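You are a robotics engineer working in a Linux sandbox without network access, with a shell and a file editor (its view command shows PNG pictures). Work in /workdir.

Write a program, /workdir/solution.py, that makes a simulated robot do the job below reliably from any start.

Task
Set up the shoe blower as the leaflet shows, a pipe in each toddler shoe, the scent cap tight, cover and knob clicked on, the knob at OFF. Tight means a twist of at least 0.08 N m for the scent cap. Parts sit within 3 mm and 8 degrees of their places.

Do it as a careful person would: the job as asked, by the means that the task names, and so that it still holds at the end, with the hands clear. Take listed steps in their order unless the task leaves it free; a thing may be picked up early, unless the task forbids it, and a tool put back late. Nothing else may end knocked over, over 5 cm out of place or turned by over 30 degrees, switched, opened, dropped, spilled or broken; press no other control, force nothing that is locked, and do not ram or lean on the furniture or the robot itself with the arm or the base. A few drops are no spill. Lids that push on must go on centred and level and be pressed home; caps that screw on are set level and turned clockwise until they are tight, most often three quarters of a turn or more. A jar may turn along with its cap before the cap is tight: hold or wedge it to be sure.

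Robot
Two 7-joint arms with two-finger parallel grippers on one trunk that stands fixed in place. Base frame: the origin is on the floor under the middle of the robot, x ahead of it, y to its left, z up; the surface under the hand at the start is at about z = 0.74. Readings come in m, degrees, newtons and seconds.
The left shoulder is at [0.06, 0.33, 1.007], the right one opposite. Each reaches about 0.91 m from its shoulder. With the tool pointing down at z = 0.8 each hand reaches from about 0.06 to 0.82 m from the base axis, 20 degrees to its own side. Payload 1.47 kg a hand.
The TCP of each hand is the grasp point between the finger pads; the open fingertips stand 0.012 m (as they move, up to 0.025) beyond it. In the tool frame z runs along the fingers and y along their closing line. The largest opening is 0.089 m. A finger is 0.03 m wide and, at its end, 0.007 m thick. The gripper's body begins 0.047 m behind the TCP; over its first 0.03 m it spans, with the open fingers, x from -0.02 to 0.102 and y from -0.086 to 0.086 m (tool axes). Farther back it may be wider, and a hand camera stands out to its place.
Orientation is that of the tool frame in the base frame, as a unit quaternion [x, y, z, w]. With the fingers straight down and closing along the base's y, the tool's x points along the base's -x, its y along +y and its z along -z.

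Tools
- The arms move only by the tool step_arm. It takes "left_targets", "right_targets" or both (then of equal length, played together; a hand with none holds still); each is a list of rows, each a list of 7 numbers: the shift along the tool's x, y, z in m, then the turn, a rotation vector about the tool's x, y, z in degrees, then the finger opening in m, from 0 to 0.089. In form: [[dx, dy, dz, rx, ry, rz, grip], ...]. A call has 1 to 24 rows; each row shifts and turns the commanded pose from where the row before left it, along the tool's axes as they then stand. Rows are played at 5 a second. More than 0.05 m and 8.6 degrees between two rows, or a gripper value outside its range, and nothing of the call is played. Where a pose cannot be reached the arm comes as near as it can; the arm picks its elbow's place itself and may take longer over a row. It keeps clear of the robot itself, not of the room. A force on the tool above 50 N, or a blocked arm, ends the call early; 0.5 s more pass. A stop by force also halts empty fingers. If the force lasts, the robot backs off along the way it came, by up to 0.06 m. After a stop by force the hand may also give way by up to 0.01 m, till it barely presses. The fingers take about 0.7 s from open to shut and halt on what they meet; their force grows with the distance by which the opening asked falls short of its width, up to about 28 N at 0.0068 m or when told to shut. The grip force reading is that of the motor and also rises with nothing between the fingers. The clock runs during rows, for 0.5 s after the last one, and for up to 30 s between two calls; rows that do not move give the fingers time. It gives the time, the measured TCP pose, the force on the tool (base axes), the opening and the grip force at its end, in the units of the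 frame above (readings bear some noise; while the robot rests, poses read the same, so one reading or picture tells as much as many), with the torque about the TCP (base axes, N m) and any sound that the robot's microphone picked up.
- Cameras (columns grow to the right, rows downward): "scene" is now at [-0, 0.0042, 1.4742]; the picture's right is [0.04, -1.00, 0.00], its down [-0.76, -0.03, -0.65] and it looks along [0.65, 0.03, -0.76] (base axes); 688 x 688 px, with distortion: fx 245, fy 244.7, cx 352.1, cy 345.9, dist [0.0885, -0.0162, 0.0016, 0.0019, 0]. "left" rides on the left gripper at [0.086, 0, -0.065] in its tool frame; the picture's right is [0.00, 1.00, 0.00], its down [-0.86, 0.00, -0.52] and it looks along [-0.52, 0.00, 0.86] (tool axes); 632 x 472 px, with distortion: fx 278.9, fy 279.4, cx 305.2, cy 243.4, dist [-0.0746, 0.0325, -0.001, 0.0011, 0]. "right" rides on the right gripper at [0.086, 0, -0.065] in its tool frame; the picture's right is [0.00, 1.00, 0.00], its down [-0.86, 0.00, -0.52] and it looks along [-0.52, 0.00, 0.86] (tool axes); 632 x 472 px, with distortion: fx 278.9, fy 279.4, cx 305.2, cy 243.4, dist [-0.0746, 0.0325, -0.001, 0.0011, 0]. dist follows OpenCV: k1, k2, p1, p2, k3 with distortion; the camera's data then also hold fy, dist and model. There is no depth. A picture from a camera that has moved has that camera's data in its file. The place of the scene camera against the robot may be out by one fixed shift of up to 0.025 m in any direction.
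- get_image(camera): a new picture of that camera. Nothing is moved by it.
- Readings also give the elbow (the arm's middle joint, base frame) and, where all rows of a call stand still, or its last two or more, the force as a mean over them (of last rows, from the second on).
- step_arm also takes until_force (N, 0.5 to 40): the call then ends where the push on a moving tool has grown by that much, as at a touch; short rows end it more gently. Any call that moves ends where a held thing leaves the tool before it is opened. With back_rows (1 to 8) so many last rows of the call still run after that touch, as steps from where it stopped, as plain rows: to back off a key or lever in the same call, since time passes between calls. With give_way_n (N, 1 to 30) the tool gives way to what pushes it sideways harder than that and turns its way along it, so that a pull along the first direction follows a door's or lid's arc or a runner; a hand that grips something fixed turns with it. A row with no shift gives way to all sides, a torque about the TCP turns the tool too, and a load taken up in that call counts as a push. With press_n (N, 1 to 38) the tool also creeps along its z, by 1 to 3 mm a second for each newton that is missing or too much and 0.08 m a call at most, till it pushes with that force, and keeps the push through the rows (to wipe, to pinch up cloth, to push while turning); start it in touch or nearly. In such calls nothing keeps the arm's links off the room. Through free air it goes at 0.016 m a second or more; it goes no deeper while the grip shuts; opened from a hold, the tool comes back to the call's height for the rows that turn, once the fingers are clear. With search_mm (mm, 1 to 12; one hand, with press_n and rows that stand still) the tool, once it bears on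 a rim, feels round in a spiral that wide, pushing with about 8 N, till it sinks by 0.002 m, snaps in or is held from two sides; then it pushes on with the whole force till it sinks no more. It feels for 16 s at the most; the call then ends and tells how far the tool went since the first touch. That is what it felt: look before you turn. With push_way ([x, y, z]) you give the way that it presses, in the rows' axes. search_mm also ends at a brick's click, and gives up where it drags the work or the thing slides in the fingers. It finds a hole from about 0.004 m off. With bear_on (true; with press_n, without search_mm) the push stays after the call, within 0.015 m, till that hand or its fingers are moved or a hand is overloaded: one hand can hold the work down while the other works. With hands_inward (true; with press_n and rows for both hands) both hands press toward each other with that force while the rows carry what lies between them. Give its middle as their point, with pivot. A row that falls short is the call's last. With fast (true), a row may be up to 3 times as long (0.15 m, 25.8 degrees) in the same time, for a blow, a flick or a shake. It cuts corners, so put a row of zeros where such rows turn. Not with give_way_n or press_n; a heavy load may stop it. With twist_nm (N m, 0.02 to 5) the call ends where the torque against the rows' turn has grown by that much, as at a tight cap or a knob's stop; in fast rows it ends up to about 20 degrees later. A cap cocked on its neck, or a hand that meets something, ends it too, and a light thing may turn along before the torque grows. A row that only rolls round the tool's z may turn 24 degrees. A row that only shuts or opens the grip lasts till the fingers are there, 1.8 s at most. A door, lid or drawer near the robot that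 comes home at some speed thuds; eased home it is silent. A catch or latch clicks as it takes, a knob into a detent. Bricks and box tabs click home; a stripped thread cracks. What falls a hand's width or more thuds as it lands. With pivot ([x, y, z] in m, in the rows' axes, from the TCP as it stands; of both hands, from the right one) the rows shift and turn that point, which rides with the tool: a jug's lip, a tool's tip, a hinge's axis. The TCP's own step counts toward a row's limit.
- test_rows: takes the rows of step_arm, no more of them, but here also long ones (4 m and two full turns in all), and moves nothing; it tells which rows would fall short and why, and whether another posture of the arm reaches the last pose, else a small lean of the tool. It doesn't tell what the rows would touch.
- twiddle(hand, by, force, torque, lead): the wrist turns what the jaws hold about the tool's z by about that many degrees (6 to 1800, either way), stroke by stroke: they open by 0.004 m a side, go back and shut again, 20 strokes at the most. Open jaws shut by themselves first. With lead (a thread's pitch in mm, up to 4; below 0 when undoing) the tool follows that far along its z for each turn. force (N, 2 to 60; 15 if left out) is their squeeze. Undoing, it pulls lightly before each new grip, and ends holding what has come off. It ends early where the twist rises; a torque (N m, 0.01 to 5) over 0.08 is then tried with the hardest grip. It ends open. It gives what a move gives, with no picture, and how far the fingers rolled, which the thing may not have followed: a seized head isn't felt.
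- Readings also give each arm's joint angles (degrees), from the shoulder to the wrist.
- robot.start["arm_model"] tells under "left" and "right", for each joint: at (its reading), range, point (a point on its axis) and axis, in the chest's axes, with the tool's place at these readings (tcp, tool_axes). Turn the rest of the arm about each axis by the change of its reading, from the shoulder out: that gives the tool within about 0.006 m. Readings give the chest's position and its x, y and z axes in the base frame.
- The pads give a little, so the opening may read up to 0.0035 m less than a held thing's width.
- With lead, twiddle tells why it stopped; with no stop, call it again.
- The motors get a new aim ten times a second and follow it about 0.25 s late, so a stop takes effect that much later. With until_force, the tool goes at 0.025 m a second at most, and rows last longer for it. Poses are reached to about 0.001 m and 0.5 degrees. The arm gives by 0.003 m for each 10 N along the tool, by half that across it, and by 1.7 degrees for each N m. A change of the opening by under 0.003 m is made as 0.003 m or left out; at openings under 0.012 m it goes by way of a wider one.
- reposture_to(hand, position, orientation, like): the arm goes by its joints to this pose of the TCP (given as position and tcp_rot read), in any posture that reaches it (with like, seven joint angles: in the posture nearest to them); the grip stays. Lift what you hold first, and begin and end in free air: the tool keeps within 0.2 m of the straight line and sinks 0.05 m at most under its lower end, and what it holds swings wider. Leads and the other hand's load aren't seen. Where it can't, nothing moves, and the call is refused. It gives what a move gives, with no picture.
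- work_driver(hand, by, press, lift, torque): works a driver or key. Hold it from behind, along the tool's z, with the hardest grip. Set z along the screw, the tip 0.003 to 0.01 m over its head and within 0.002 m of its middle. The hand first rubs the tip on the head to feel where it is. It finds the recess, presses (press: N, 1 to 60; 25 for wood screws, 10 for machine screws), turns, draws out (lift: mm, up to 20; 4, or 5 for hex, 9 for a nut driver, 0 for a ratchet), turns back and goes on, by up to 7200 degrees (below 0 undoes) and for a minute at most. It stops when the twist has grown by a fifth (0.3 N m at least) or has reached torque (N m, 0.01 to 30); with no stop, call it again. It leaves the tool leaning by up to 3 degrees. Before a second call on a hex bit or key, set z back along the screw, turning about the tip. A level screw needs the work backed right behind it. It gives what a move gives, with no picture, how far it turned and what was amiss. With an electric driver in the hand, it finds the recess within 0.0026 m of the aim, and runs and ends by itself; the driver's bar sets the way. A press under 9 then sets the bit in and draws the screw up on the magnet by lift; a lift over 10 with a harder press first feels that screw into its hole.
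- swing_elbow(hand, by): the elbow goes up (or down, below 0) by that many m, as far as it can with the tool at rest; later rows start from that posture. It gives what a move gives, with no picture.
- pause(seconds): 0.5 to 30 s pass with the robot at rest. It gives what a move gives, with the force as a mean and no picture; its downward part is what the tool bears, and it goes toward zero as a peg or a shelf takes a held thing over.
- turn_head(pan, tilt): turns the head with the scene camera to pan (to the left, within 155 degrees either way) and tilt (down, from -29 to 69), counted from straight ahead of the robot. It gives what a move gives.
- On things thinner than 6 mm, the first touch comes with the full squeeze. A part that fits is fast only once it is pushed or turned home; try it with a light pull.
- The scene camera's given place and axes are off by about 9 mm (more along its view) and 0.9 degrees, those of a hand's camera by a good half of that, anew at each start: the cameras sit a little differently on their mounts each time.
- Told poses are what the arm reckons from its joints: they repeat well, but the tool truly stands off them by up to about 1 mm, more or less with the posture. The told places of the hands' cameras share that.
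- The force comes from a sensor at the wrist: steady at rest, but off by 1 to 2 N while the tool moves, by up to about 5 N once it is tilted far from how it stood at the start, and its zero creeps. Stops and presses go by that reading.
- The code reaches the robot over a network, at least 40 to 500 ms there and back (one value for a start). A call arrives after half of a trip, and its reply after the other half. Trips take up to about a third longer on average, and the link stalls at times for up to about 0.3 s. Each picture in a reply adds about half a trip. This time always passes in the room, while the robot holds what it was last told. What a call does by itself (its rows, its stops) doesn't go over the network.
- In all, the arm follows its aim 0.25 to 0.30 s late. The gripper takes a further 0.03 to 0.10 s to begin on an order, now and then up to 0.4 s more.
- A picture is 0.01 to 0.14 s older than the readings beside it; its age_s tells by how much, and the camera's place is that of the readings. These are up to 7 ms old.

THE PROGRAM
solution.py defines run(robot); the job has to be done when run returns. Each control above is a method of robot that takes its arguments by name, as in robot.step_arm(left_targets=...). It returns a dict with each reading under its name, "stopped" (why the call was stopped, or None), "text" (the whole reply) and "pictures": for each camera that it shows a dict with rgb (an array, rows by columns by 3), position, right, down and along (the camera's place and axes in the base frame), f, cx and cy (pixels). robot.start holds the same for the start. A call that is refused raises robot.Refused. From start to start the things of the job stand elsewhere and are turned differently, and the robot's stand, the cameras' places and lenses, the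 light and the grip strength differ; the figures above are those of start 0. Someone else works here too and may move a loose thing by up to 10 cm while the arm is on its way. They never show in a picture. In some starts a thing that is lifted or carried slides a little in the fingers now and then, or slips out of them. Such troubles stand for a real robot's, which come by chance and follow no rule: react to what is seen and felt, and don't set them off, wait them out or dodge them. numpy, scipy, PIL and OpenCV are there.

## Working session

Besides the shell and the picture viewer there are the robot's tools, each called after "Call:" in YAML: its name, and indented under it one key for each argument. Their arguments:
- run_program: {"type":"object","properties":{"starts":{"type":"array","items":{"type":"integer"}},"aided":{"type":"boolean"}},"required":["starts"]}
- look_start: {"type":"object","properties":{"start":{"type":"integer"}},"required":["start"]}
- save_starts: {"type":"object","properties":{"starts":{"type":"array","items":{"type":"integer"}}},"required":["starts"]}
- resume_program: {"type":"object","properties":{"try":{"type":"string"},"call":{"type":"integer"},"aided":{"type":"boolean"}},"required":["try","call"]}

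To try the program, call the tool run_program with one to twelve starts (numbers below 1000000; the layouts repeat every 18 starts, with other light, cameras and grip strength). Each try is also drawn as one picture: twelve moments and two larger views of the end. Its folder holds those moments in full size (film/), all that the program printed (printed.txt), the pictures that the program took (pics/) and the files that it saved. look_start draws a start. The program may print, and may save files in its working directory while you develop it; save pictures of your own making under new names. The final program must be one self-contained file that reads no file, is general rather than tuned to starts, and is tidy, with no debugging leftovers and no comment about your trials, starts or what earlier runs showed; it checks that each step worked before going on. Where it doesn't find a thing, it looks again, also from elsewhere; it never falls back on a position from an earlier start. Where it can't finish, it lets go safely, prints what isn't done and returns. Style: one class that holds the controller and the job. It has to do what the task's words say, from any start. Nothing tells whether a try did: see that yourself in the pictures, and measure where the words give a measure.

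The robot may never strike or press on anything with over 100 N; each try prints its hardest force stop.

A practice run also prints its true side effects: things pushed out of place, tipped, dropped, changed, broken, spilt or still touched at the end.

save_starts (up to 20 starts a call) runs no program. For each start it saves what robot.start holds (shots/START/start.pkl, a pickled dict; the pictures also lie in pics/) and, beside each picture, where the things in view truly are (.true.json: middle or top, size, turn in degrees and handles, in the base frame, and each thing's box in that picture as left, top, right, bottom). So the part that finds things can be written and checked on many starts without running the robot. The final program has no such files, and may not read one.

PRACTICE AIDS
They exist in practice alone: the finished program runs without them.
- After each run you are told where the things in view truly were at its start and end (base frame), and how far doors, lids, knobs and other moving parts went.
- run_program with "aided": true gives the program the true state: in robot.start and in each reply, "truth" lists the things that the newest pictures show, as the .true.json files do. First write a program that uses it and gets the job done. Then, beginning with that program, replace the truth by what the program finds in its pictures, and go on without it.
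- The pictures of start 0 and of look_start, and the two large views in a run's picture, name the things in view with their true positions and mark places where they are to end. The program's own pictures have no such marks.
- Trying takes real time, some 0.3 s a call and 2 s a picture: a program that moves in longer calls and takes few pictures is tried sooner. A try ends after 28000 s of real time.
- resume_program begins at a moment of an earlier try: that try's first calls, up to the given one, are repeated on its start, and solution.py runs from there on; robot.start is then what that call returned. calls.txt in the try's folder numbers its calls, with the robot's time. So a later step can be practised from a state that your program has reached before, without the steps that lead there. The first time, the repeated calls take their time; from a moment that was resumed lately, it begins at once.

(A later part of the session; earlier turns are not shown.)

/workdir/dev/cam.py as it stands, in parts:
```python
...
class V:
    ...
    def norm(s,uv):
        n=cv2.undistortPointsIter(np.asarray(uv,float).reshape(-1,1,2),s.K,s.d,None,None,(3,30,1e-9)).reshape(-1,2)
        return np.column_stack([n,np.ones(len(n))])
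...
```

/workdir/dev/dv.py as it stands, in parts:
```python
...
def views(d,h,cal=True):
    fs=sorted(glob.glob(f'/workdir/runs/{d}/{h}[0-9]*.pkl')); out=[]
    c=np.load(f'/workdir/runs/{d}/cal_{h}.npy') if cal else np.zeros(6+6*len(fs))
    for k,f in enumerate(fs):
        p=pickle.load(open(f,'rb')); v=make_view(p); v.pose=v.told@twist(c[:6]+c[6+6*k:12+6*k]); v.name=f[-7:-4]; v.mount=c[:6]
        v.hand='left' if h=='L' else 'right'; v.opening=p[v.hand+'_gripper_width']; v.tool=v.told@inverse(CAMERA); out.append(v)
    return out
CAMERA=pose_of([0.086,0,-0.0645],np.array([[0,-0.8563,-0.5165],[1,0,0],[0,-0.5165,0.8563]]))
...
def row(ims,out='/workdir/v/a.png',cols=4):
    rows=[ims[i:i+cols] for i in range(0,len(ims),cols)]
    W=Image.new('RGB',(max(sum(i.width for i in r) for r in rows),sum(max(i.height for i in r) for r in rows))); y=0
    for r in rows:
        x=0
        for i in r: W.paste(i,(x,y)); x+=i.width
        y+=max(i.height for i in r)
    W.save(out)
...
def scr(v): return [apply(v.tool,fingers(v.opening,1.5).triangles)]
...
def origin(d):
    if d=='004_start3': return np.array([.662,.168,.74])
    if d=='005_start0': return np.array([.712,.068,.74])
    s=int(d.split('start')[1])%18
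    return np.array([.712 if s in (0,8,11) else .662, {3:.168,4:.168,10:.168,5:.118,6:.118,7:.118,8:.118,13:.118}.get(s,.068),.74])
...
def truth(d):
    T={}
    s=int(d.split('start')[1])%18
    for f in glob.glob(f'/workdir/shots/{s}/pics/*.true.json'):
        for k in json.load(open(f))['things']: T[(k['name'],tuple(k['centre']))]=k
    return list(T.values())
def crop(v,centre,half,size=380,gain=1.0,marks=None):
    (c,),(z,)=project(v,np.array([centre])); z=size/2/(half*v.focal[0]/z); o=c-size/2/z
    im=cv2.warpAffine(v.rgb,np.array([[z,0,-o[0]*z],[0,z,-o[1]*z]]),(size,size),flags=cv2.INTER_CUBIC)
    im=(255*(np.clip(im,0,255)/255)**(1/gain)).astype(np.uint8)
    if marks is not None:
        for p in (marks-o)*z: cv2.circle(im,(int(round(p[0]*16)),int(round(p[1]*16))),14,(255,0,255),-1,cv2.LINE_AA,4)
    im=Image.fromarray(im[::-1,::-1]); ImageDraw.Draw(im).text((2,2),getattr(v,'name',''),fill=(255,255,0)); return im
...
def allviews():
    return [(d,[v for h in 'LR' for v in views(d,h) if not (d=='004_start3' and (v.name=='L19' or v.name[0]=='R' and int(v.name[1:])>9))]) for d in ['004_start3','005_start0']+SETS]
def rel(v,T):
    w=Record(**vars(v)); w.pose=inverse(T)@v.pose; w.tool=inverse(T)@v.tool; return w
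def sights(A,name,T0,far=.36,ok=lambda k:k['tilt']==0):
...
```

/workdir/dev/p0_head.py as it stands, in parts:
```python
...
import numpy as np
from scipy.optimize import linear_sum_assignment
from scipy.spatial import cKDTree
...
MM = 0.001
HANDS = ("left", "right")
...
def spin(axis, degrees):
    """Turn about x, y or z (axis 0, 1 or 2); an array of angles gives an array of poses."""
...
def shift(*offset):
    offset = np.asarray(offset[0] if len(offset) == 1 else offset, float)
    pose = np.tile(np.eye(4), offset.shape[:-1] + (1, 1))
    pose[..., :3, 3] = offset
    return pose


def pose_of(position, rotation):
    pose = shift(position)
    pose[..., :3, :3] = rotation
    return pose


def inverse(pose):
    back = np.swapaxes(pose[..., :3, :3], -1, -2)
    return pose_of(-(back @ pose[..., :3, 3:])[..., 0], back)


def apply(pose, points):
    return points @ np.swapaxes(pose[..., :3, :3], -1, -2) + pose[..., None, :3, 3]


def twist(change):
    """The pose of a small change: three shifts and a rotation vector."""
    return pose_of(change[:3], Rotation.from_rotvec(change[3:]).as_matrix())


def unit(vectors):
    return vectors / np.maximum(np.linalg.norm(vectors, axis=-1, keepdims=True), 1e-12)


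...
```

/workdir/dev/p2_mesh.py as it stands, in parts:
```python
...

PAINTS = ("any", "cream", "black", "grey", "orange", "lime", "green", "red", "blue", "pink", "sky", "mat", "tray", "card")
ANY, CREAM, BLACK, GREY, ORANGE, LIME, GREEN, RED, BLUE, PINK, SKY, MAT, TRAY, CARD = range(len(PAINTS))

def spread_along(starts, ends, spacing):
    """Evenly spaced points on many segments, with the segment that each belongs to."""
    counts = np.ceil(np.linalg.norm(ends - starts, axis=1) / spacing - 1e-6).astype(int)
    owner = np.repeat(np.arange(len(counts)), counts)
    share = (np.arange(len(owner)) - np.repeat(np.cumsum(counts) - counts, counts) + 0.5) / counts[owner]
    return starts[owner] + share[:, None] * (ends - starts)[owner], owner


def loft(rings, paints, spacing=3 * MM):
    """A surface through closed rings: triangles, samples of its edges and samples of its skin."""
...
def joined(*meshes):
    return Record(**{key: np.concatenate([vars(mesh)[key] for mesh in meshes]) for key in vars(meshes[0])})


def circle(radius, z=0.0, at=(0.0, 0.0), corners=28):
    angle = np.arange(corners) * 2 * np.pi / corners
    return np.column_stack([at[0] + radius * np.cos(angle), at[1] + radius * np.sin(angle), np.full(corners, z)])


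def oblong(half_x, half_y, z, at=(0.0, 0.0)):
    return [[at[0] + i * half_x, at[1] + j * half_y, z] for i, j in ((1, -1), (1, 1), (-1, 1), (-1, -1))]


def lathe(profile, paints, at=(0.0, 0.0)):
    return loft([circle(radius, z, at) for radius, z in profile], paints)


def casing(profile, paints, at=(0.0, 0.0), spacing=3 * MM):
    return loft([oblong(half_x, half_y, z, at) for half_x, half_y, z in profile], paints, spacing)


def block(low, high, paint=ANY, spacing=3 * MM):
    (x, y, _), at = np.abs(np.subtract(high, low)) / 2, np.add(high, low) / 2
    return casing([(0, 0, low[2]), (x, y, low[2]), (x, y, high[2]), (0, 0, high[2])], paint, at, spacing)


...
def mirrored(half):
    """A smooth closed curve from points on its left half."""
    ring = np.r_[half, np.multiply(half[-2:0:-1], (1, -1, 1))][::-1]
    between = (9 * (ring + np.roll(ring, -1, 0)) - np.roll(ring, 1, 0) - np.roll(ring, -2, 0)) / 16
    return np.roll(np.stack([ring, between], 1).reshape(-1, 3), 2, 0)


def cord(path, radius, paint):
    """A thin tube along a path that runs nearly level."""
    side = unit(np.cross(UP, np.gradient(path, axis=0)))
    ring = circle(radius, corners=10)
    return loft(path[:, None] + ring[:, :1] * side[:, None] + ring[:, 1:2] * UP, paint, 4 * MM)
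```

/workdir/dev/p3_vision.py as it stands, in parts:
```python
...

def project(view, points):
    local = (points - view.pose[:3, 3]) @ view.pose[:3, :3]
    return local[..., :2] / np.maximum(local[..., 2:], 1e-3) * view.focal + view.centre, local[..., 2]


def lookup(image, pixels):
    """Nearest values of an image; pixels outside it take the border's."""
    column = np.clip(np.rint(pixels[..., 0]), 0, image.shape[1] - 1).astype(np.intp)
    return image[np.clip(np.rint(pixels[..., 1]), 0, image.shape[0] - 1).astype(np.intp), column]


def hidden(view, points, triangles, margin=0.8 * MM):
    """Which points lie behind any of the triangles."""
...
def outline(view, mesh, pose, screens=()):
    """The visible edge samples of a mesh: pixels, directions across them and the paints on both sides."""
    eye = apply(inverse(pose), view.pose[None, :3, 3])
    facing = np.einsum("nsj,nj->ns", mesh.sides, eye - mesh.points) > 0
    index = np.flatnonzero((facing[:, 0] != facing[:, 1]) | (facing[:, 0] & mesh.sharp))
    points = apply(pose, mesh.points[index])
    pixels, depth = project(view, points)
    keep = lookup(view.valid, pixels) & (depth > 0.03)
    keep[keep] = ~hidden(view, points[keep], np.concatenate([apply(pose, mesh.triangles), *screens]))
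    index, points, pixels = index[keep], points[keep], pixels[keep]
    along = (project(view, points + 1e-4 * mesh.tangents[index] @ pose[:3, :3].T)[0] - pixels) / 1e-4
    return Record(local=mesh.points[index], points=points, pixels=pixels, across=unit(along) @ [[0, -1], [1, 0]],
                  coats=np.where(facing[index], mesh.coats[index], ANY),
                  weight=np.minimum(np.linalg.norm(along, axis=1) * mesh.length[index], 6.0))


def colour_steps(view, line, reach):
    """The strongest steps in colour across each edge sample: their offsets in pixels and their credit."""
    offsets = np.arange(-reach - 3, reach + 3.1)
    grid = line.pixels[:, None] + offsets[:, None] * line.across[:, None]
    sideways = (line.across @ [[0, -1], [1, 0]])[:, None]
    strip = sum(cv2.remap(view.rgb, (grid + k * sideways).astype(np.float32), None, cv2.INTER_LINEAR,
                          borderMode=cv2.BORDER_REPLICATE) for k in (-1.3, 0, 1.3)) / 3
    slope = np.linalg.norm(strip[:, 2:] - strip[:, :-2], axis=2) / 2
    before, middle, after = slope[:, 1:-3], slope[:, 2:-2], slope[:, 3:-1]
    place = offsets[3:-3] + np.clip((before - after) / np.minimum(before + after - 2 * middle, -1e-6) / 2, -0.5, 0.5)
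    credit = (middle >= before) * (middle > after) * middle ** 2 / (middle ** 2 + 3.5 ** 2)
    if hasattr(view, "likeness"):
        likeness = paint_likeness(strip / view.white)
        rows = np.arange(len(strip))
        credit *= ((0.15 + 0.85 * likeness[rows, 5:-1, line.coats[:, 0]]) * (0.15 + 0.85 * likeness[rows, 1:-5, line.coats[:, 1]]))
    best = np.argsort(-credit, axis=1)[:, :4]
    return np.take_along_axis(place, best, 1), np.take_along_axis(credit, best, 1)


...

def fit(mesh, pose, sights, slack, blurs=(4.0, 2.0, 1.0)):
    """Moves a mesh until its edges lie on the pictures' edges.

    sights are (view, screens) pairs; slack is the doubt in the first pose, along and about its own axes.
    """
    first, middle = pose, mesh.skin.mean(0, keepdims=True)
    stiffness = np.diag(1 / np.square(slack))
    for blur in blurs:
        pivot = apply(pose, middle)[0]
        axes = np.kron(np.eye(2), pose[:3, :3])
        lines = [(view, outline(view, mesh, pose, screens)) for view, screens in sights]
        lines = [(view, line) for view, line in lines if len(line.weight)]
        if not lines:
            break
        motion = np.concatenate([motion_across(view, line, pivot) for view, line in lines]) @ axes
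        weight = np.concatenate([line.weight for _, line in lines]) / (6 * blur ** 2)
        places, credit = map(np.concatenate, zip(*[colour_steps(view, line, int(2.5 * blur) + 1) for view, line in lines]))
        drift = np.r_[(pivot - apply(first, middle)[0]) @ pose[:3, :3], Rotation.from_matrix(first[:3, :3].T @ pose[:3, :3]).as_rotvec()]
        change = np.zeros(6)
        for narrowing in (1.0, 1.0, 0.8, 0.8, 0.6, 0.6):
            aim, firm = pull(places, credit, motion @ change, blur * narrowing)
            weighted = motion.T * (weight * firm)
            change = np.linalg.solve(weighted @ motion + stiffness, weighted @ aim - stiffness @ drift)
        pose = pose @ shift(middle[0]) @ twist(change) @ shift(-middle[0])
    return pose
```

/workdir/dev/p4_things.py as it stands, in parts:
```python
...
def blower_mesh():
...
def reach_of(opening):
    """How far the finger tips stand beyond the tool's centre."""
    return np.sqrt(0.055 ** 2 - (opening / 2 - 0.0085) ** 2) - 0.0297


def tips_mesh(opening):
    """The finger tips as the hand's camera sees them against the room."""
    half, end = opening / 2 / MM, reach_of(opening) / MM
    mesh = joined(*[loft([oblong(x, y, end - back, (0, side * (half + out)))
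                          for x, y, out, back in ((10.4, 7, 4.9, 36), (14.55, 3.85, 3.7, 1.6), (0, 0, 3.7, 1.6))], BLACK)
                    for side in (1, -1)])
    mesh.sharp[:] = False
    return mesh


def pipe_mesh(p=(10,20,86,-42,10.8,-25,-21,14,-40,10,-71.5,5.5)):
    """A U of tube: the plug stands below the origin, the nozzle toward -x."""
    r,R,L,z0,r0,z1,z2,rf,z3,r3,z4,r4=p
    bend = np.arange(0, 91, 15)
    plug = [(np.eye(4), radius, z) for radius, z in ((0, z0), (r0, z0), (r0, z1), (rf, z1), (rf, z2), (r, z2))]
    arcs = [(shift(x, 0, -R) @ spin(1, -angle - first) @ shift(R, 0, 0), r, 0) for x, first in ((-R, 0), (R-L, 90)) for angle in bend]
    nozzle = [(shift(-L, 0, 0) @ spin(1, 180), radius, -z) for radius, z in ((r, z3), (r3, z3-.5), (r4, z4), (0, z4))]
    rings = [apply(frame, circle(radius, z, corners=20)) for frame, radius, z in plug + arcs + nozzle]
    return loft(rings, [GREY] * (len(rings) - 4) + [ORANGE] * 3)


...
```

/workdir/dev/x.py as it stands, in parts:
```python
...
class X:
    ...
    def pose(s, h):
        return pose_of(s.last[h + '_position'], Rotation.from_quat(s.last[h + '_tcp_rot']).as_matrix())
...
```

View /workdir/v/a.png

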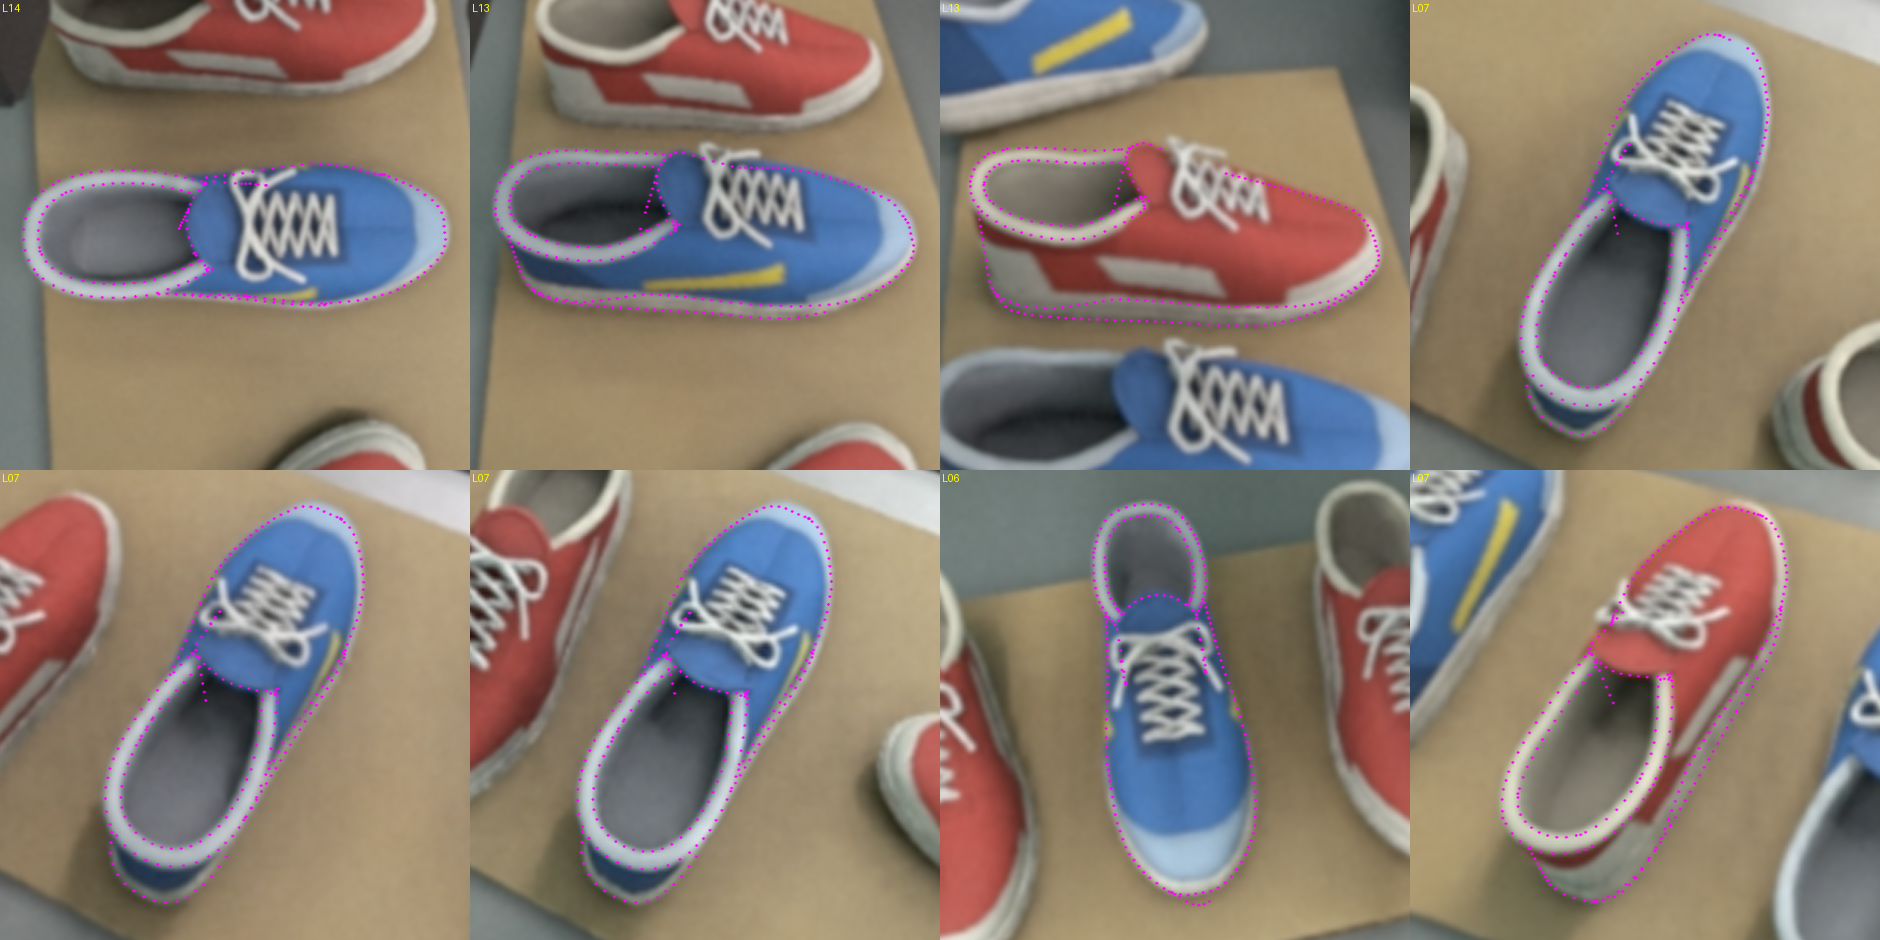

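```bash
cd /workdir; cat > dev/g5.py <<'E'
exec(open('/workdir/dev/dv.py').read())
A=allviews()
ims=[]
def show(name,n,half,ok=lambda k:True,step=1):
    S=sights(A,name,np.eye(4),far=.36,ok=ok)
    for v,s in S[::step][:n]: ims.append(crop(v,[0,0,0],half,size=310,gain=1.5)); print(name,v.d,v.name,v.pose[:3,3]*1000,v.k['tilt'])
show('cartridge',3,.032,lambda k:k['tilt']==0)
show('cartridge',6,.032,lambda k:k['tilt']>50)
show('scent cap',3,.035)
show('air filter',5,.055)
show('cover',4,.06,lambda k:k['tilt']==0)
show('cover',3,.06,lambda k:k['tilt']>50)
row(ims,cols=6)
E
python3 dev/g5.py | cut -c1-330
```

```text
cartridge 007_start35 R01 [ 70.78  38.26 251.27] 0
cartridge 006_start2 R01 [-76.94 -26.29 252.82] 0
cartridge 006_start11 R01 [ 38.27  63.08 257.61] 0
cartridge 004_start3 R09 [ -11.69 -101.07  138.23] 80
cartridge 004_start3 R08 [  55.52 -139.59  166.86] 80
cartridge 007_start27 R01 [-11.02 -47.61 262.24] 78
cartridge 007_start32 R01 [ 18.49 -52.62 268.09] 78
cartridge 007_start21 R01 [ 29.34  53.55 278.28] 80
cartridge 006_start7 R01 [-67.19  -7.52 276.81] 78
scent cap 004_start3 R00 [-44.32  17.13 250.22] 17
scent cap 005_start0 R12 [ 13.64  63.91 253.41] 13
scent cap 004_start3 R03 [-112.55  -68.11  242.69] 17
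air filter 004_start3 R09 [-85.3  -24.84 124.23] 0
air filter 004_start3 R08 [-52.78  45.48 152.86] 0
air filter 004_start3 R04 [ 30.38  41.95 198.48] 0
air filter 004_start3 R05 [ 30.33  42.07 198.54] 0
air filter 005_start0 R18 [149.93 134.13 123.22] 0
cover 005_start0 R13 [ 87.66  37.11 250.45] 0
cover 005_start0 R12 [-104.29  -51.15  250.41] 0
cover 007_start32 R00 [-37.8  -71.12 309.47] 0
cover 006_start2 R00 [ 56.88  67.9  307.76] 0
cover 004_start3 R01 [-65.13 -66.03 255.94] 90
cover 004_start3 R02 [-75.64 -83.53 257.27] 90
cover 004_start3 R03 [  33.12 -136.59  248.69] 90
```

View /workdir/v/a.png

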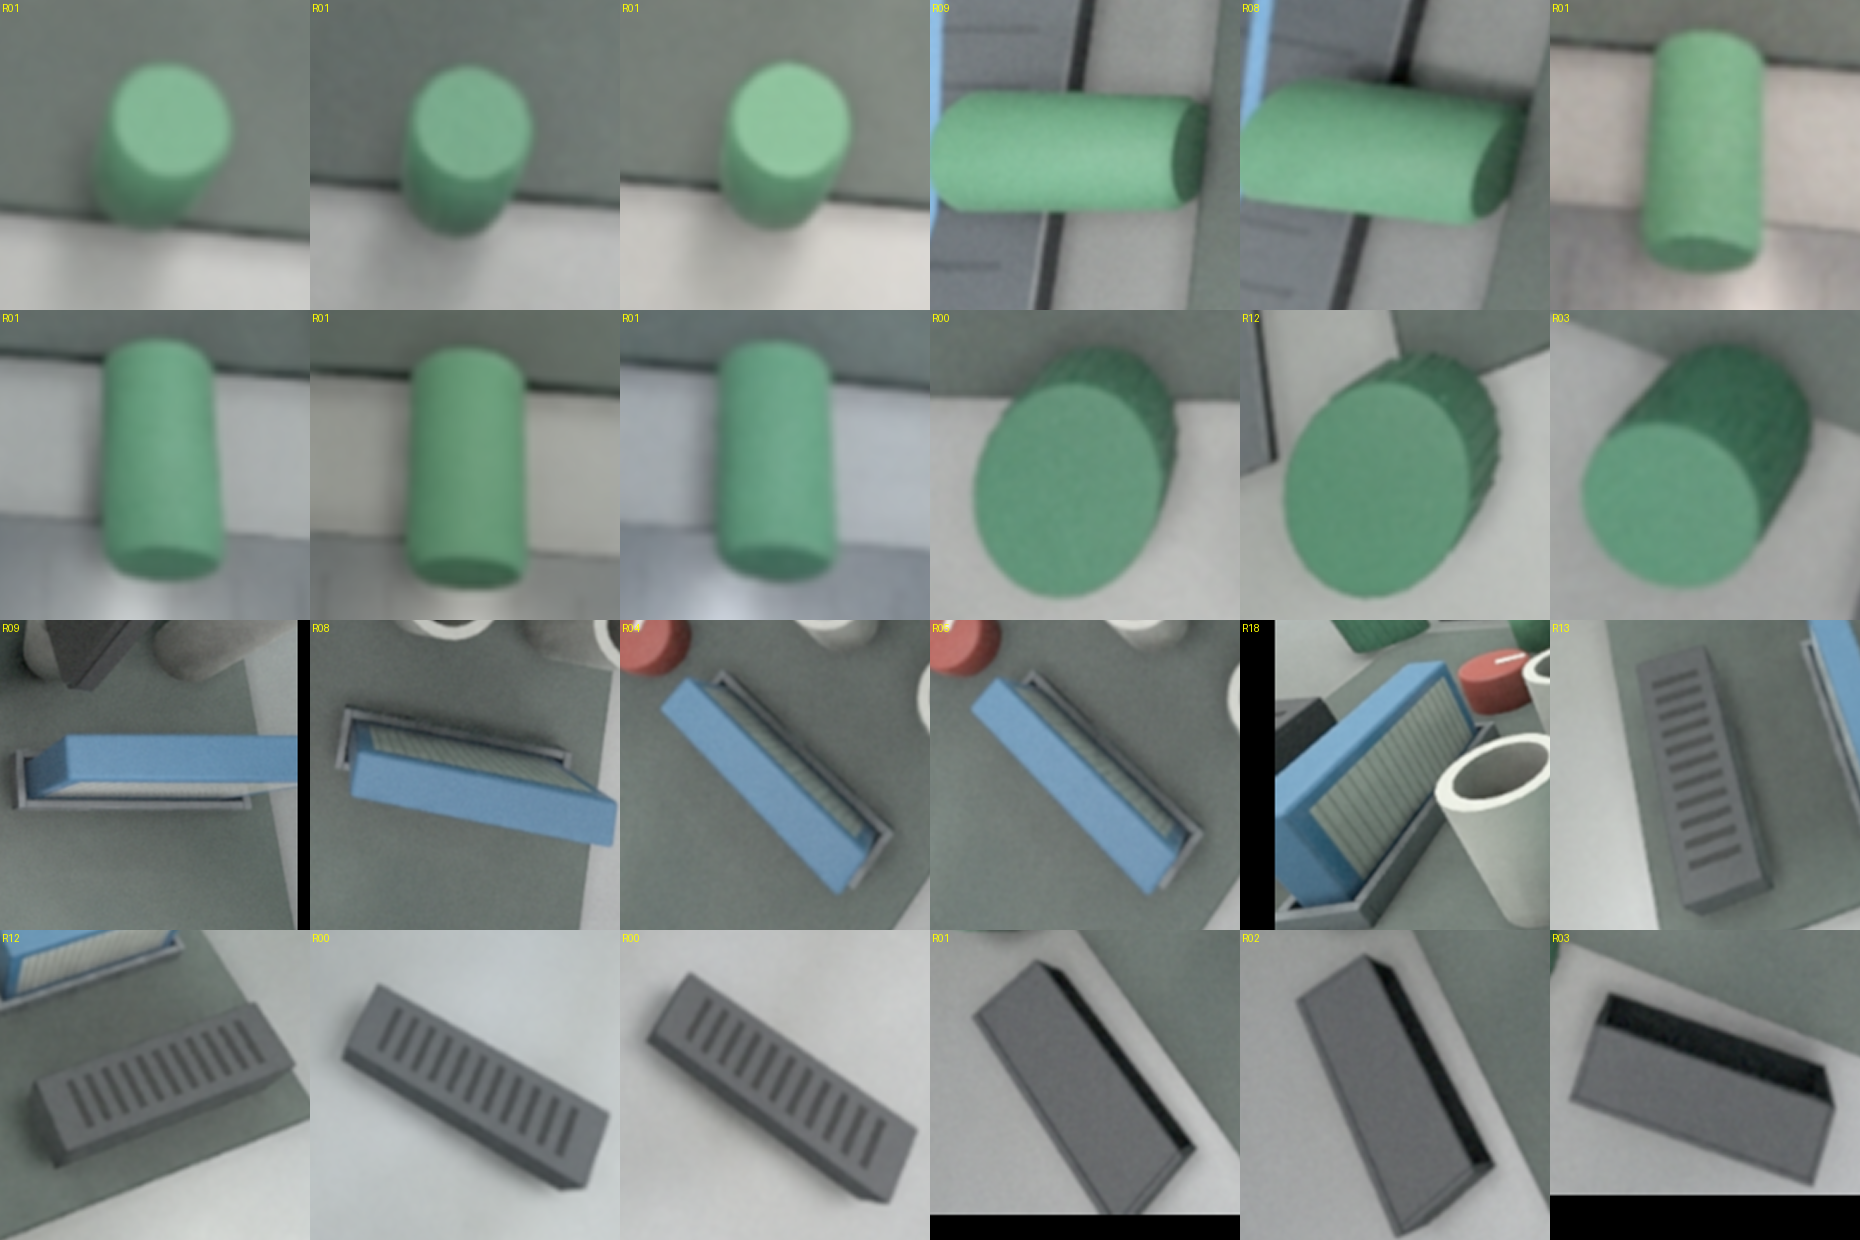

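```bash
cd /workdir; python3 - <<'E'
s=open('dev/p4_things.py').read()
s=s[:s.index('def pipe_mesh')]
s+='''def pipe_mesh(p=(10,14,85,-41,10.8,-25,-21,13.8,-37,-41,-49,6.8,-72,5)):
    """A U of tube: the plug stands below the origin, the nozzle toward -x."""
    r,R,L,z0,r0,z1,z2,rf,z3,z4,z5,r5,z6,r6=p
    plug = [(np.eye(4), radius, z) for radius, z in ((0, z0), (r0, z0), (r0, z1), (rf, z1), (rf, z2), (r, z2))]
    arcs = [(shift(x, 0, -R) @ spin(1, -angle - first) @ shift(R, 0, 0), r, 0)
            for x, first in ((-R, 0), (R-L, 90)) for angle in range(0, 91, 15)]
    nozzle = [(shift(-L, 0, 0) @ spin(1, 180), radius, -z) for radius, z in ((r, z3), (r, z4), (r5, z5), (r6, z6), (0, z6))]
    rings = [apply(frame, circle(radius, z, corners=20)) for frame, radius, z in plug + arcs + nozzle]
    return loft(rings, [GREY] * (len(rings) - 5) + [ORANGE] * 4)


def shoe_mesh(paint):
    """A shoe with its toe toward +x."""
    rings = np.array([mirrored(np.column_stack(ring)) for ring in (
        ((-77.5, -72, -53.5, -28, -2, 28, 55, 73, 77.5), (0, 13, 18.5, 21, 24.5, 28, 22, 9, 0), [0] * 9),
        ((-78.5, -73.5, -53.5, -28, -2, 28, 56, 75, 78), (0, 13.5, 20, 20, 23.5, 27.5, 24, 11, 0), (8.5, 8, 8, 10, 10, 10, 9, 10, 10)),
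        ((-76, -70.5, -54, -30, -4, 26, 51, 70, 73), (0, 12.5, 19.5, 21, 22.5, 26, 21.5, 10.5, 0), (28, 28, 26, 28, 28, 24, 21, 20, 19)),
        ((-73, -68, -54, -34, -10, 8, 22, 31, 33), (0, 12, 17, 17, 16, 14.5, 11, 6, 0), (48, 47, 44, 44, 46, 43, 39, 38, 38)),
        ((-71, -67, -54, -33.5, -14, -12, -16, -18, -19), (0, 12, 18.5, 19, 13, 14, 10, 5.5, 0), (53, 53, 49, 46, 52, 55, 57.5, 59.5, 60)))])
    body = loft([rings[0] * (1, 0, 1), *rings, rings[-1] * (0.5, 0, 0) + (-20, 0, 25)], [ANY, CREAM, paint, paint, paint, ANY], 4 * MM)
    body.sharp = (body.coats[:, 0] != body.coats[:, 1]) & ((body.points[:, 2] < 0.03) | (body.points[:, 0] > -0.02))
    return joined(body, cord(np.roll(rings[-1], 8, 0)[:17], 2.3, CREAM))


def patch(frame, half_x, half_y, paint):
    """A printed oblong in the x-y plane of a frame."""
    return loft(apply(frame, np.array([oblong(half_x, half_y, 0), oblong(0, half_y, 0)])), paint)


def cover_mesh():
    shell = casing([(0, 0, 11), (11.5, 44.5, 11), (11.5, 44.5, -14.5), (14, 47, -14.5), (14, 47, 14.5), (0, 0, 14.5)],
                   [BLACK, BLACK, SLATE, SLATE, SLATE])
    return joined(shell, *[patch(shift(0, y, 14.6) @ spin(2, 90), 1.4, 9, BLACK) for y in range(-35, 36, 7)])


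def filter_mesh():
    pleats = [patch(spin(2, turn) @ shift(7.1, 0, 0) @ spin(1, 90), 18, 35, ANY) for turn in (0, 180)]
    return joined(block((-7, -40, -22.5), (7, 40, 22.5), AZURE), *pleats)


def knob_mesh():
    return joined(lathe([(0, -9.7), (16, -9.7), (14.8, 9.7), (0, 9.7)], RED), patch(shift(7.5, 0, 10.2) @ spin(2, 90), 1.5, 6.5, CREAM))


RISER_MESH = lathe([(11.2, -25), (15, -25), (15, 25), (11.2, 25), (11.2, -25)], [CREAM, CREAM, CREAM, ANY])
CARTRIDGE_MESH = lathe([(0, -21), (11.8, -21), (11.8, 21), (0, 21)], LIME)
CAP_MESH = lathe([(0, 12), (17.5, 12), (17.5, -15), (20, -15), (20, 15), (0, 15)], GREEN)
'''
open('dev/p4_things.py','w').write(s)
s=open('dev/p2_mesh.py').read()
a=s.index('PAINTS ='); b=s.index('def spread_along')
s=s[:a]+'''PAINTS = ("any", "cream", "black", "slate", "grey", "orange", "lime", "green", "red", "blue", "azure", "pink", "sky")
ANY, CREAM, BLACK, SLATE, GREY, ORANGE, LIME, GREEN, RED, BLUE, AZURE, PINK, SKY = range(len(PAINTS))


'''+s[b:]
open('dev/p2_mesh.py','w').write(s)
E
cat >> dev/dv.py <<'E'
def deck_white(V,o):
    gx,gy=np.meshgrid(np.linspace(22,40,4),np.linspace(-195,195,40)); P=np.c_[gx.ravel(),gy.ravel(),np.full(gx.size,45)]*MM+o; out=[]
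    for v in V:
        px,z=project(v,P); ok=lookup(v.valid,px)&(z>0)&~hidden(v,P,scr(v)[0]); out.append(lookup(v.rgb,px[ok]))
    return np.percentile(np.concatenate(out),65,axis=0)
MESH={'air pipe':(pipe_mesh(),spin(2,90)@shift(.041,0,.031)),'riser tube':(RISER_MESH,np.eye(4)),'scent cartridge':(CARTRIDGE_MESH,np.eye(4)),'scent cap':(CAP_MESH,np.eye(4)),
 'air filter':(filter_mesh(),spin(2,90)),'filter cover':(cover_mesh(),spin(2,90)),'red toddler shoe':(shoe_mesh(RED),shift(0,0,-.03)),'blue toddler shoe':(shoe_mesh(BLUE),shift(0,0,-.03))}
E
cat > dev/g6.py <<'E'
exec(open('/workdir/dev/dv.py').read())
import matplotlib; matplotlib.use('Agg'); import matplotlib.pyplot as plt
E
python3 dev/g6.py; cat > dev/g6.py <<'E'
exec(open('/workdir/dev/dv.py').read())
A=allviews(); D={}
for d,V in A:
    o=origin(d); items=[('blower',blower_mesh(),shift(o))]+[(k['name'],MESH[k['name']][0],shift(k['centre'])@spin(2,k['yaw'])@MESH[k['name']][1]) for k in truth(d) if k['tilt']==0]
    tri_=np.concatenate([apply(T,m.triangles) for n,m,T in items])
    W={h:deck_white([v for v in V if v.hand==h],o) for h in HANDS}
    for v in V:
        for n,m,T in items:
            if np.linalg.norm(v.pose[:3,3]-T[:3,3])>.45: continue
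            st=max(1,len(m.skin)//(400 if n!='blower' else 3000)); P=apply(T,m.skin[::st]); N=m.normals[::st]@T[:3,:3].T; px,z=project(v,P)
            ok=lookup(v.valid,px)&(z>.05)&(np.sum(N*unit(v.pose[:3,3]-P),1)>.45)
            if ok.sum()<5: continue
            ok[ok]=~hidden(v,P[ok],np.concatenate([tri_,scr(v)[0]]))
            for p in np.unique(m.paints[::st][ok]): D.setdefault((PAINTS[p],n),[]).append(lookup(v.rgb,px[ok&(m.paints[::st]==p)])/W[v.hand])
        for n,c in (('mat',(-120,0,6)),('tray',(20,-330,8)),('table',(-300,-100,0)),('card',(-30,260,8))):
            P=o+(np.array(c)+np.random.uniform(-1,1,(50,3))*(15,15,0))*MM; px,z=project(v,P); ok=lookup(v.valid,px)&(z>.05)&~hidden(v,P,np.concatenate([tri_,scr(v)[0]]))
            D.setdefault(('bg',n),[]).append(lookup(v.rgb,px[ok])/W[v.hand])
D={k:np.concatenate(x) for k,x in D.items()}; pickle.dump(D,open('/workdir/dev/colours.pkl','wb'))
for k in sorted(D):
    c=np.log(D[k]+.06); f=np.c_[c[:,0]-c[:,1],c[:,2]-c[:,1],c.max(1)]
    print('%-32s %6d'%(k,len(f)),*[np.percentile(f[:,i],[10,30,50,70,90]) for i in range(3)])
E
python3 dev/g6.py | cut -c1-330
```

```text
('any', 'air filter')              1085 [-0.13 -0.07 -0.04 -0.03 -0.01] [0.   0.03 0.04 0.08 0.14] [-0.76 -0.54 -0.37 -0.25 -0.14]
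('any', 'blue toddler shoe')       1477 [-0.11 -0.07 -0.06 -0.05 -0.03] [0.1  0.11 0.11 0.12 0.13] [-1.17 -0.88 -0.69 -0.57 -0.38]
('any', 'red toddler shoe')        1441 [0.   0.02 0.04 0.05 0.06] [-0.11 -0.07 -0.06 -0.05 -0.04] [-1.31 -0.95 -0.77 -0.63 -0.47]
('any', 'riser tube')              4173 [-0.02 -0.01  0.    0.01  0.02] [-0.03 -0.01  0.    0.01  0.03] [-1.27 -1.11 -0.99 -0.84 -0.46]
('azure', 'air filter')            3500 [-0.44 -0.39 -0.32 -0.09 -0.03] [0.03 0.12 0.28 0.32 0.34] [-0.87 -0.46 -0.23 -0.09  0.01]
('bg', 'card')                     4596 [-0.03  0.13  0.14  0.15  0.16] [-0.27 -0.25 -0.24 -0.21  0.03] [-0.59 -0.3  -0.22 -0.18 -0.13]
('bg', 'mat')                      3697 [-0.15 -0.09 -0.07 -0.06 -0.05] [0.09 0.1  0.1  0.11 0.11] [-0.66 -0.6  -0.55 -0.51 -0.44]
('bg', 'table')                    1953 [-0.06 -0.04 -0.03 -0.02 -0.01] [0.05 0.06 0.07 0.07 0.08] [-0.33 -0.27 -0.22 -0.17 -0.  ]
('bg', 'tray')                     2567 [-0.14 -0.12 -0.11 -0.08  0.07] [-0.15 -0.02 -0.01  0.    0.02] [-1.21 -1.06 -0.98 -0.91 -0.81]
('black', 'blower')               41267 [-0.06 -0.05 -0.04 -0.02 -0.01] [0.01 0.04 0.06 0.07 0.09] [-1.7  -1.34 -1.22 -1.12 -0.95]
('black', 'filter cover')           380 [-0.04 -0.03 -0.03 -0.02 -0.01] [0.06 0.08 0.08 0.09 0.1 ] [-1.12 -1.03 -0.97 -0.92 -0.83]
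('blue', 'blue toddler shoe')      6214 [-0.51 -0.41 -0.23 -0.09 -0.01] [0.05 0.17 0.33 0.49 0.54] [-0.67 -0.42 -0.22 -0.07  0.06]
('cream', 'blower')               68513 [-0.02 -0.01 -0.    0.    0.01] [-0.01 -0.    0.    0.01  0.01] [-0.44 -0.14  0.01  0.06  0.12]
('cream', 'blue toddler shoe')     1177 [-0.09 -0.06 -0.04  0.03  0.05] [-0.06 -0.01  0.08  0.1   0.11] [-0.65 -0.42 -0.22 -0.04  0.09]
('cream', 'red toddler shoe')       890 [-0.01  0.    0.02  0.03  0.07] [-0.06 -0.04 -0.03 -0.02 -0.01] [-0.58 -0.29 -0.17 -0.05  0.06]
('cream', 'riser tube')           14480 [-0.05 -0.03 -0.02 -0.01  0.  ] [-0.01  0.01  0.02  0.03  0.04] [-0.9  -0.69 -0.52 -0.3   0.03]
('green', 'scent cap')             1314 [-0.59 -0.54 -0.5  -0.41 -0.35] [-0.22 -0.2  -0.18 -0.15 -0.13] [-1.21 -0.55 -0.46 -0.38 -0.33]
('grey', 'air pipe')              13366 [-0.11 -0.09 -0.08 -0.07 -0.06] [0.07 0.09 0.1  0.1  0.11] [-1.08 -0.79 -0.55 -0.36 -0.23]
('lime', 'scent cartridge')        3766 [-0.53 -0.51 -0.48 -0.45 -0.34] [-0.24 -0.22 -0.21 -0.2  -0.14] [-1.23 -0.84 -0.51 -0.27 -0.13]
('orange', 'air pipe')             1166 [0.15 0.26 0.28 0.3  0.33] [-0.62 -0.57 -0.52 -0.43 -0.2 ] [-1.2  -1.05 -0.95 -0.84 -0.7 ]
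('pink', 'blower')                16171 [0.27 0.35 0.4  0.45 0.51] [-0.01  0.    0.01  0.03  0.05] [-0.41 -0.27 -0.18 -0.1   0.06]
('red', 'red toddler shoe')        5382 [0.02 0.2  0.69 0.83 0.88] [-0.06 -0.04 -0.02  0.    0.04] [-0.61 -0.39 -0.26 -0.14 -0.03]
('sky', 'blower')                 16163 [-0.35 -0.32 -0.29 -0.27 -0.21] [0.24 0.27 0.29 0.3  0.32] [-0.17 -0.01  0.08  0.15  0.24]
('slate', 'filter cover')          2166 [-0.09 -0.05 -0.03 -0.03 -0.02] [0.06 0.08 0.09 0.1  0.11] [-1.59 -1.01 -0.88 -0.8  -0.69]Traceback (most recent call last):
  File "/workdir/dev/g6.py", line 2, in <module>
    import matplotlib; matplotlib.use('Agg'); import matplotlib.pyplot as plt
    ^^^^^^^^^^^^^^^^^
ModuleNotFoundError: No module named 'matplotlib'
```

```bash
cd /workdir
python3 - <<'E'
s=open('dev/p2_mesh.py').read()
a=s.index('PAINTS ='); b=s.index('def spread_along')
s=s[:a]+'''ANY, CREAM, WHITE, BLACK, SLATE, GREY, ORANGE, GREEN, RED, BLUE, AZURE, PINK, SKY = range(13)
# For each paint, against the blower's cream: log red/green, log blue/green, their play, the least and most log light.
PALETTE = np.array([
    (0.0, 0.0, 99.0, -9.0, 9.0), (-0.01, 0.01, 0.035, -1.0, 0.4), (-0.02, 0.03, 0.09, -0.6, 0.4), (-0.04, 0.06, 0.06, -3.0, -1.05),
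    (-0.03, 0.09, 0.04, -1.7, -0.7), (-0.08, 0.1, 0.035, -1.15, -0.2), (0.29, -0.52, 0.13, -1.3, 0.3), (-0.5, -0.2, 0.12, -1.4, 0.0),
    (0.75, -0.02, 0.18, -1.1, 0.2), (-0.45, 0.5, 0.13, -1.1, 0.2), (-0.39, 0.32, 0.08, -1.0, 0.1), (0.4, 0.01, 0.13, -0.6, 0.3),
    (-0.29, 0.29, 0.08, -0.25, 0.4)], np.float32)


'''+s[b:]
open('dev/p2_mesh.py','w').write(s)
s=open('dev/p4_things.py').read()
s=s.replace('LIME','GREEN').replace('[ANY, CREAM, paint','[ANY, WHITE, paint').replace('2.3, CREAM','2.3, WHITE').replace('1.5, 6.5, CREAM','1.5, 6.5, WHITE')
s=s.replace('''def tips_mesh''','''def hand_blocks(opening):
    """The fingers, their links and the gripper's body as boxes in the tool frame."""
    half, end = opening / 2 / MM, reach_of(opening) / MM
    boxes = [((-x, side * (half + inner), end - back), (x, side * (half + outer), end - front)) for side in (1, -1)
             for x, inner, outer, front, back in ((15, 0, 7, 0, 42), (10, 7, 13, 12, 42), (15, -2, 20, 36, 56), (17, 0, 50, 46, 75))]
    return np.sort(boxes + [((-37, -52, -160), (37, 52, -47))], axis=1)


def tips_mesh''')
open('dev/p4_things.py','w').write(s)

s=open('dev/p3_vision.py').read()
s=s.replace('''    if hasattr(view, "likeness"):
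        likeness = paint_likeness(strip / view.white)
        rows = np.arange(len(strip))
        credit *= ((0.15 + 0.85 * likeness[rows, 5:-1, line.coats[:, 0]]) * (0.15 + 0.85 * likeness[rows, 1:-5, line.coats[:, 1]]))
''','''    tone = tones(strip / view.white)
    credit *= (0.2 + 0.8 * likeness(tone[:, 5:-1], line.coats[:, :1])) * (0.2 + 0.8 * likeness(tone[:, 1:-5], line.coats[:, 1:]))
''')
s=s.replace('''def project(view''','''def tones(colours):
    """Two measures of hue and one of light."""
    red, green, blue = np.moveaxis(np.log(colours + 0.06, dtype=np.float32), -1, 0)
    return np.stack([red - green, blue - green, np.maximum(np.maximum(red, green), blue)], -1)


def likeness(tone, paint):
    """How well tones suit paints, from 0 to 1."""
    red, blue, play, dark, bright = np.moveaxis(PALETTE[paint], -1, 0)
    beyond = np.maximum(np.maximum(dark - tone[..., 2], tone[..., 2] - bright), 0) / 0.12
    return (1 + (((tone[..., 0] - red) ** 2 + (tone[..., 1] - blue) ** 2) / play ** 2 + beyond ** 2) ** 2 / 8) ** -1


def project(view''')
s=s.replace('''np.concatenate([apply(pose, mesh.triangles), *screens])''','''np.concatenate([apply(pose, mesh.triangles), view.hand, *screens])''')
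s=s.replace('''def fit(mesh, pose, sights, slack, blurs=(4.0, 2.0, 1.0)):''','''def fit(mesh, pose, views, screens, slack, blurs=(4.0, 2.0, 1.0)):''')
s=s.replace('''    sights are (view, screens) pairs; slack''','''    screens are triangles that may hide it; slack''').replace('for view, screens in sights]','for view in views]')
s+='''

def agreement(mesh, pose, views, screens):
    """How well the pictures bear out a pose (0 to 1), and how many pixels of outline they show of it."""
    edges, seen, colour, skin = 0.0, 1e-9, 0.0, 1e-9
    every = slice(None, None, len(mesh.skin) // 250 + 1)
    points, normals, paints = apply(pose, mesh.skin[every]), mesh.normals[every] @ pose[:3, :3].T, mesh.paints[every]
    for view in views:
        line = outline(view, mesh, pose, screens)
        if len(line.weight) == 0:
            continue
        places, credit = colour_steps(view, line, 3)
        edges += line.weight @ np.max(credit * np.exp(-0.5 * (places / 1.2) ** 2), 1)
        seen += line.weight.sum()
        pixels, depth = project(view, points)
        weight = np.sum(normals * unit(view.pose[:3, 3] - points), 1) * lookup(view.valid, pixels) * (paints != ANY) / depth ** 2
        shown = np.flatnonzero((weight > 0) & (depth > 0.03))
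        shown = shown[~hidden(view, points[shown], np.concatenate([apply(pose, mesh.triangles), view.hand, *screens]))]
        colour += weight[shown] @ likeness(lookup(view.tone, pixels[shown]), paints[shown])
        skin += weight[shown].sum()
    return edges / seen * np.sqrt(colour / skin), seen


def paint_peaks(views, paint, radius, low, high, most):
    """Places in a box that several pictures show in one paint, the best first."""
    grid = np.stack(np.meshgrid(*[np.arange(a, b, 5 * MM) for a, b in zip(low, high)], indexing="ij"), -1)
    votes, voters = np.zeros((2,) + grid.shape[:3], np.float32)
    for view in views:
        pixels, depth = project(view, grid)
        seen = lookup(view.clear, pixels) & (depth > 0.05) & (depth < 0.6)
        votes += seen * lookup(likeness(view.tone, paint), pixels)
        voters += seen
    share, width = (votes / (voters + 1)) ** 2, radius / (10 * MM)
    strength = gaussian_filter(share, width) - gaussian_filter(share, 2.5 * width)
    peaks = (strength == maximum_filter(strength, 2 * int(width) + 3)) & (strength > 0.01)
    return grid[peaks][np.argsort(-strength[peaks])[:most]]


def rough_scores(mesh, poses, views, width=3.5 * MM):
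    """A quick, forgiving score for many poses: the right paint inside the outline and another colour outside it."""
    edge, every = slice(None, None, len(mesh.points) // 500 + 1), slice(None, None, len(mesh.skin) // 70 + 1)
    points, sides, coats = mesh.points[edge], mesh.sides[edge], mesh.coats[edge]
    skin, normals, paints = mesh.skin[every], mesh.normals[every], mesh.paints[every]
    sums = np.zeros((4, len(poses)))
    for view in views:
        eyes = apply(inverse(poses), view.pose[None, :3, 3])[:, 0]

        def pixels_of(which, local):
            pixels, depth = project(view, np.einsum("nij,nj->ni", poses[which, :3, :3], local) + poses[which, :3, 3])
            return pixels, lookup(view.clear, pixels) * (depth > 0.03) * 0.3 / np.maximum(depth, 0.15)

        facing = np.einsum("pj,nsj->pns", eyes, sides, optimize=True) > np.einsum("nsj,nj->ns", sides, points)
        which, index = np.nonzero(facing[..., 0] != facing[..., 1])
        ray, out = unit(points[index] - eyes[which]), sides[index].sum(1)
        out = unit(out - ray * np.sum(out * ray, 1, keepdims=True)) * width
        (inner, weight), (outer, _) = pixels_of(which, points[index] - out), pixels_of(which, points[index] + out)
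        step = np.sum((lookup(view.rgb, inner) - lookup(view.rgb, outer)) ** 2, 1)
        coat = coats[index, facing[which, index, 1].astype(int)]
        value = likeness(lookup(view.tone, inner), coat) * step / (step + 20.0 ** 2)
        value *= 1 - 0.6 * likeness(lookup(view.tone, outer), coat) * (coat != ANY)
        sums[:2] += [np.bincount(which, w, len(poses)) for w in (weight * value, weight)]
        which, index = np.nonzero((eyes @ normals.T > np.sum(normals * skin, 1)) & (paints != ANY))
        pixels, weight = pixels_of(which, skin[index] - normals[index] * MM)
        sums[2:] += [np.bincount(which, w, len(poses)) for w in (weight * likeness(lookup(view.tone, pixels), paints[index]), weight)]
    return (sums[0] / (sums[1] + 20) + 0.1) * sums[2] / (sums[3] + 15)


def likely_poses(kind, views, low, high, floor, most):
    """Rough poses of things of one kind within a box, the likeliest first."""
    random = np.random.default_rng(0)
    anchors = paint_peaks(views, kind.paint, kind.radius, low, high, 4 * most)
    if len(anchors) == 0:
        return []
    poses = shift(anchors)[:, None] @ kind.rests @ shift(-kind.anchor)
    middle = kind.mesh.skin.mean(0)
    for keep, play in ((2 * most, 1.0), (2 * most, 0.7), (most, 0.5), (most, 0.3), (most, 0.0)):
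        flat = poses.reshape(-1, 4, 4)
        sunk = np.maximum(floor - apply(flat, kind.hull)[..., 2].min(1), 0)
        scores = (rough_scores(kind.mesh, flat, views) / (1 + (sunk / (8 * MM)) ** 2)).reshape(poses.shape[:2])
        best = np.argsort(-scores.max(1))[:keep]
        poses = np.take_along_axis(poses[best], np.argsort(-scores[best])[:, :8, None, None], 1)
        if play:
            changes = random.normal(size=(15, poses.shape[1], 6)) * play * np.repeat([4 * MM, 0.14], 3)
            changes[0] = 0
            nudges = shift(middle) @ twist(changes.reshape(-1, 6)).reshape(15, -1, 4, 4) @ shift(-middle)
            poses = (poses[:, None] @ nudges).reshape(len(poses), -1, 4, 4)
    return poses[:, 0]
'''
open('dev/p3_vision.py','w').write(s)
s=open('dev/p0_head.py').read()
s=s.replace('pose_of(change[:3], Rotation.from_rotvec(change[3:]).as_matrix())','pose_of(change[..., :3], Rotation.from_rotvec(change[..., 3:]).as_matrix())')
s=s.replace('from scipy.optimize','from scipy.ndimage import gaussian_filter, maximum_filter\nfrom scipy.optimize')
open('dev/p0_head.py','w').write(s)
s=open('dev/dv.py').read()
s=s.replace("v.hand='left' if h=='L' else 'right'; v.opening=p[v.hand+'_gripper_width']; v.tool=v.told@inverse(CAMERA); out.append(v)",
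"v.side='left' if h=='L' else 'right'; v.opening=p[v.side+'_gripper_width']; v.tool=v.told@inverse(CAMERA); out.append(v)\n    white=deck_white(out,origin(d))\n    for v in out: dress(v,white)")
s=s.replace("out=[]\n    for v in V:\n        px,z=project(v,P); ok=lookup(v.valid,px)&(z>0)&~hidden(v,P,scr(v)[0])","out=[]\n    for v in V:\n        px,z=project(v,P); ok=lookup(v.valid,px)&(z>0)&~hidden(v,P,scr(v)[0])")
s=s.replace("w.tool=inverse(T)@v.tool; return w","w.tool=inverse(T)@v.tool; w.hand=apply(inverse(T),v.hand); return w")
s+='''
def dress(v,white):
    v.white=white.astype(np.float32); v.tone=tones(v.rgb/v.white)
    B=[apply(v.tool,block(lo-1,hi+1).triangles) for lo,hi in hand_blocks(v.opening)]
    v.hand=np.concatenate(B); m=v.valid.astype(np.uint8)
    for b in B:
        px,z=project(v,b.reshape(-1,3)); 
        if (z>.005).sum()>3: cv2.fillConvexPoly(m,cv2.convexHull(np.clip(px[z>.005],-3000,3000).astype(np.int32)),0)
    v.clear=m>0
'''
open('dev/dv.py','w').write(s)
E
cat > dev/g7.py <<'E'
exec(open('/workdir/dev/dv.py').read())
ims=[]
for d in ('006_start7','007_start23','006_start11'):
  V=views(d,'R')+views(d,'L')
  for v in (V[1],V[6]):
    im=v.rgb.copy(); im[~v.clear]*=(1,.3,1); ims.append(Image.fromarray(im.astype(np.uint8)[::-1,::-1]).resize((474,354)))
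v=views('006_start7','R')[0]
for p in (CREAM,SLATE,GREY,ORANGE,GREEN,AZURE): ims.append(Image.fromarray((255*likeness(v.tone,p)).astype(np.uint8)[::-1,::-1]).resize((474,354)))
row(ims,cols=4)
E
python3 dev/g7.py
```

```text
(no output)
```

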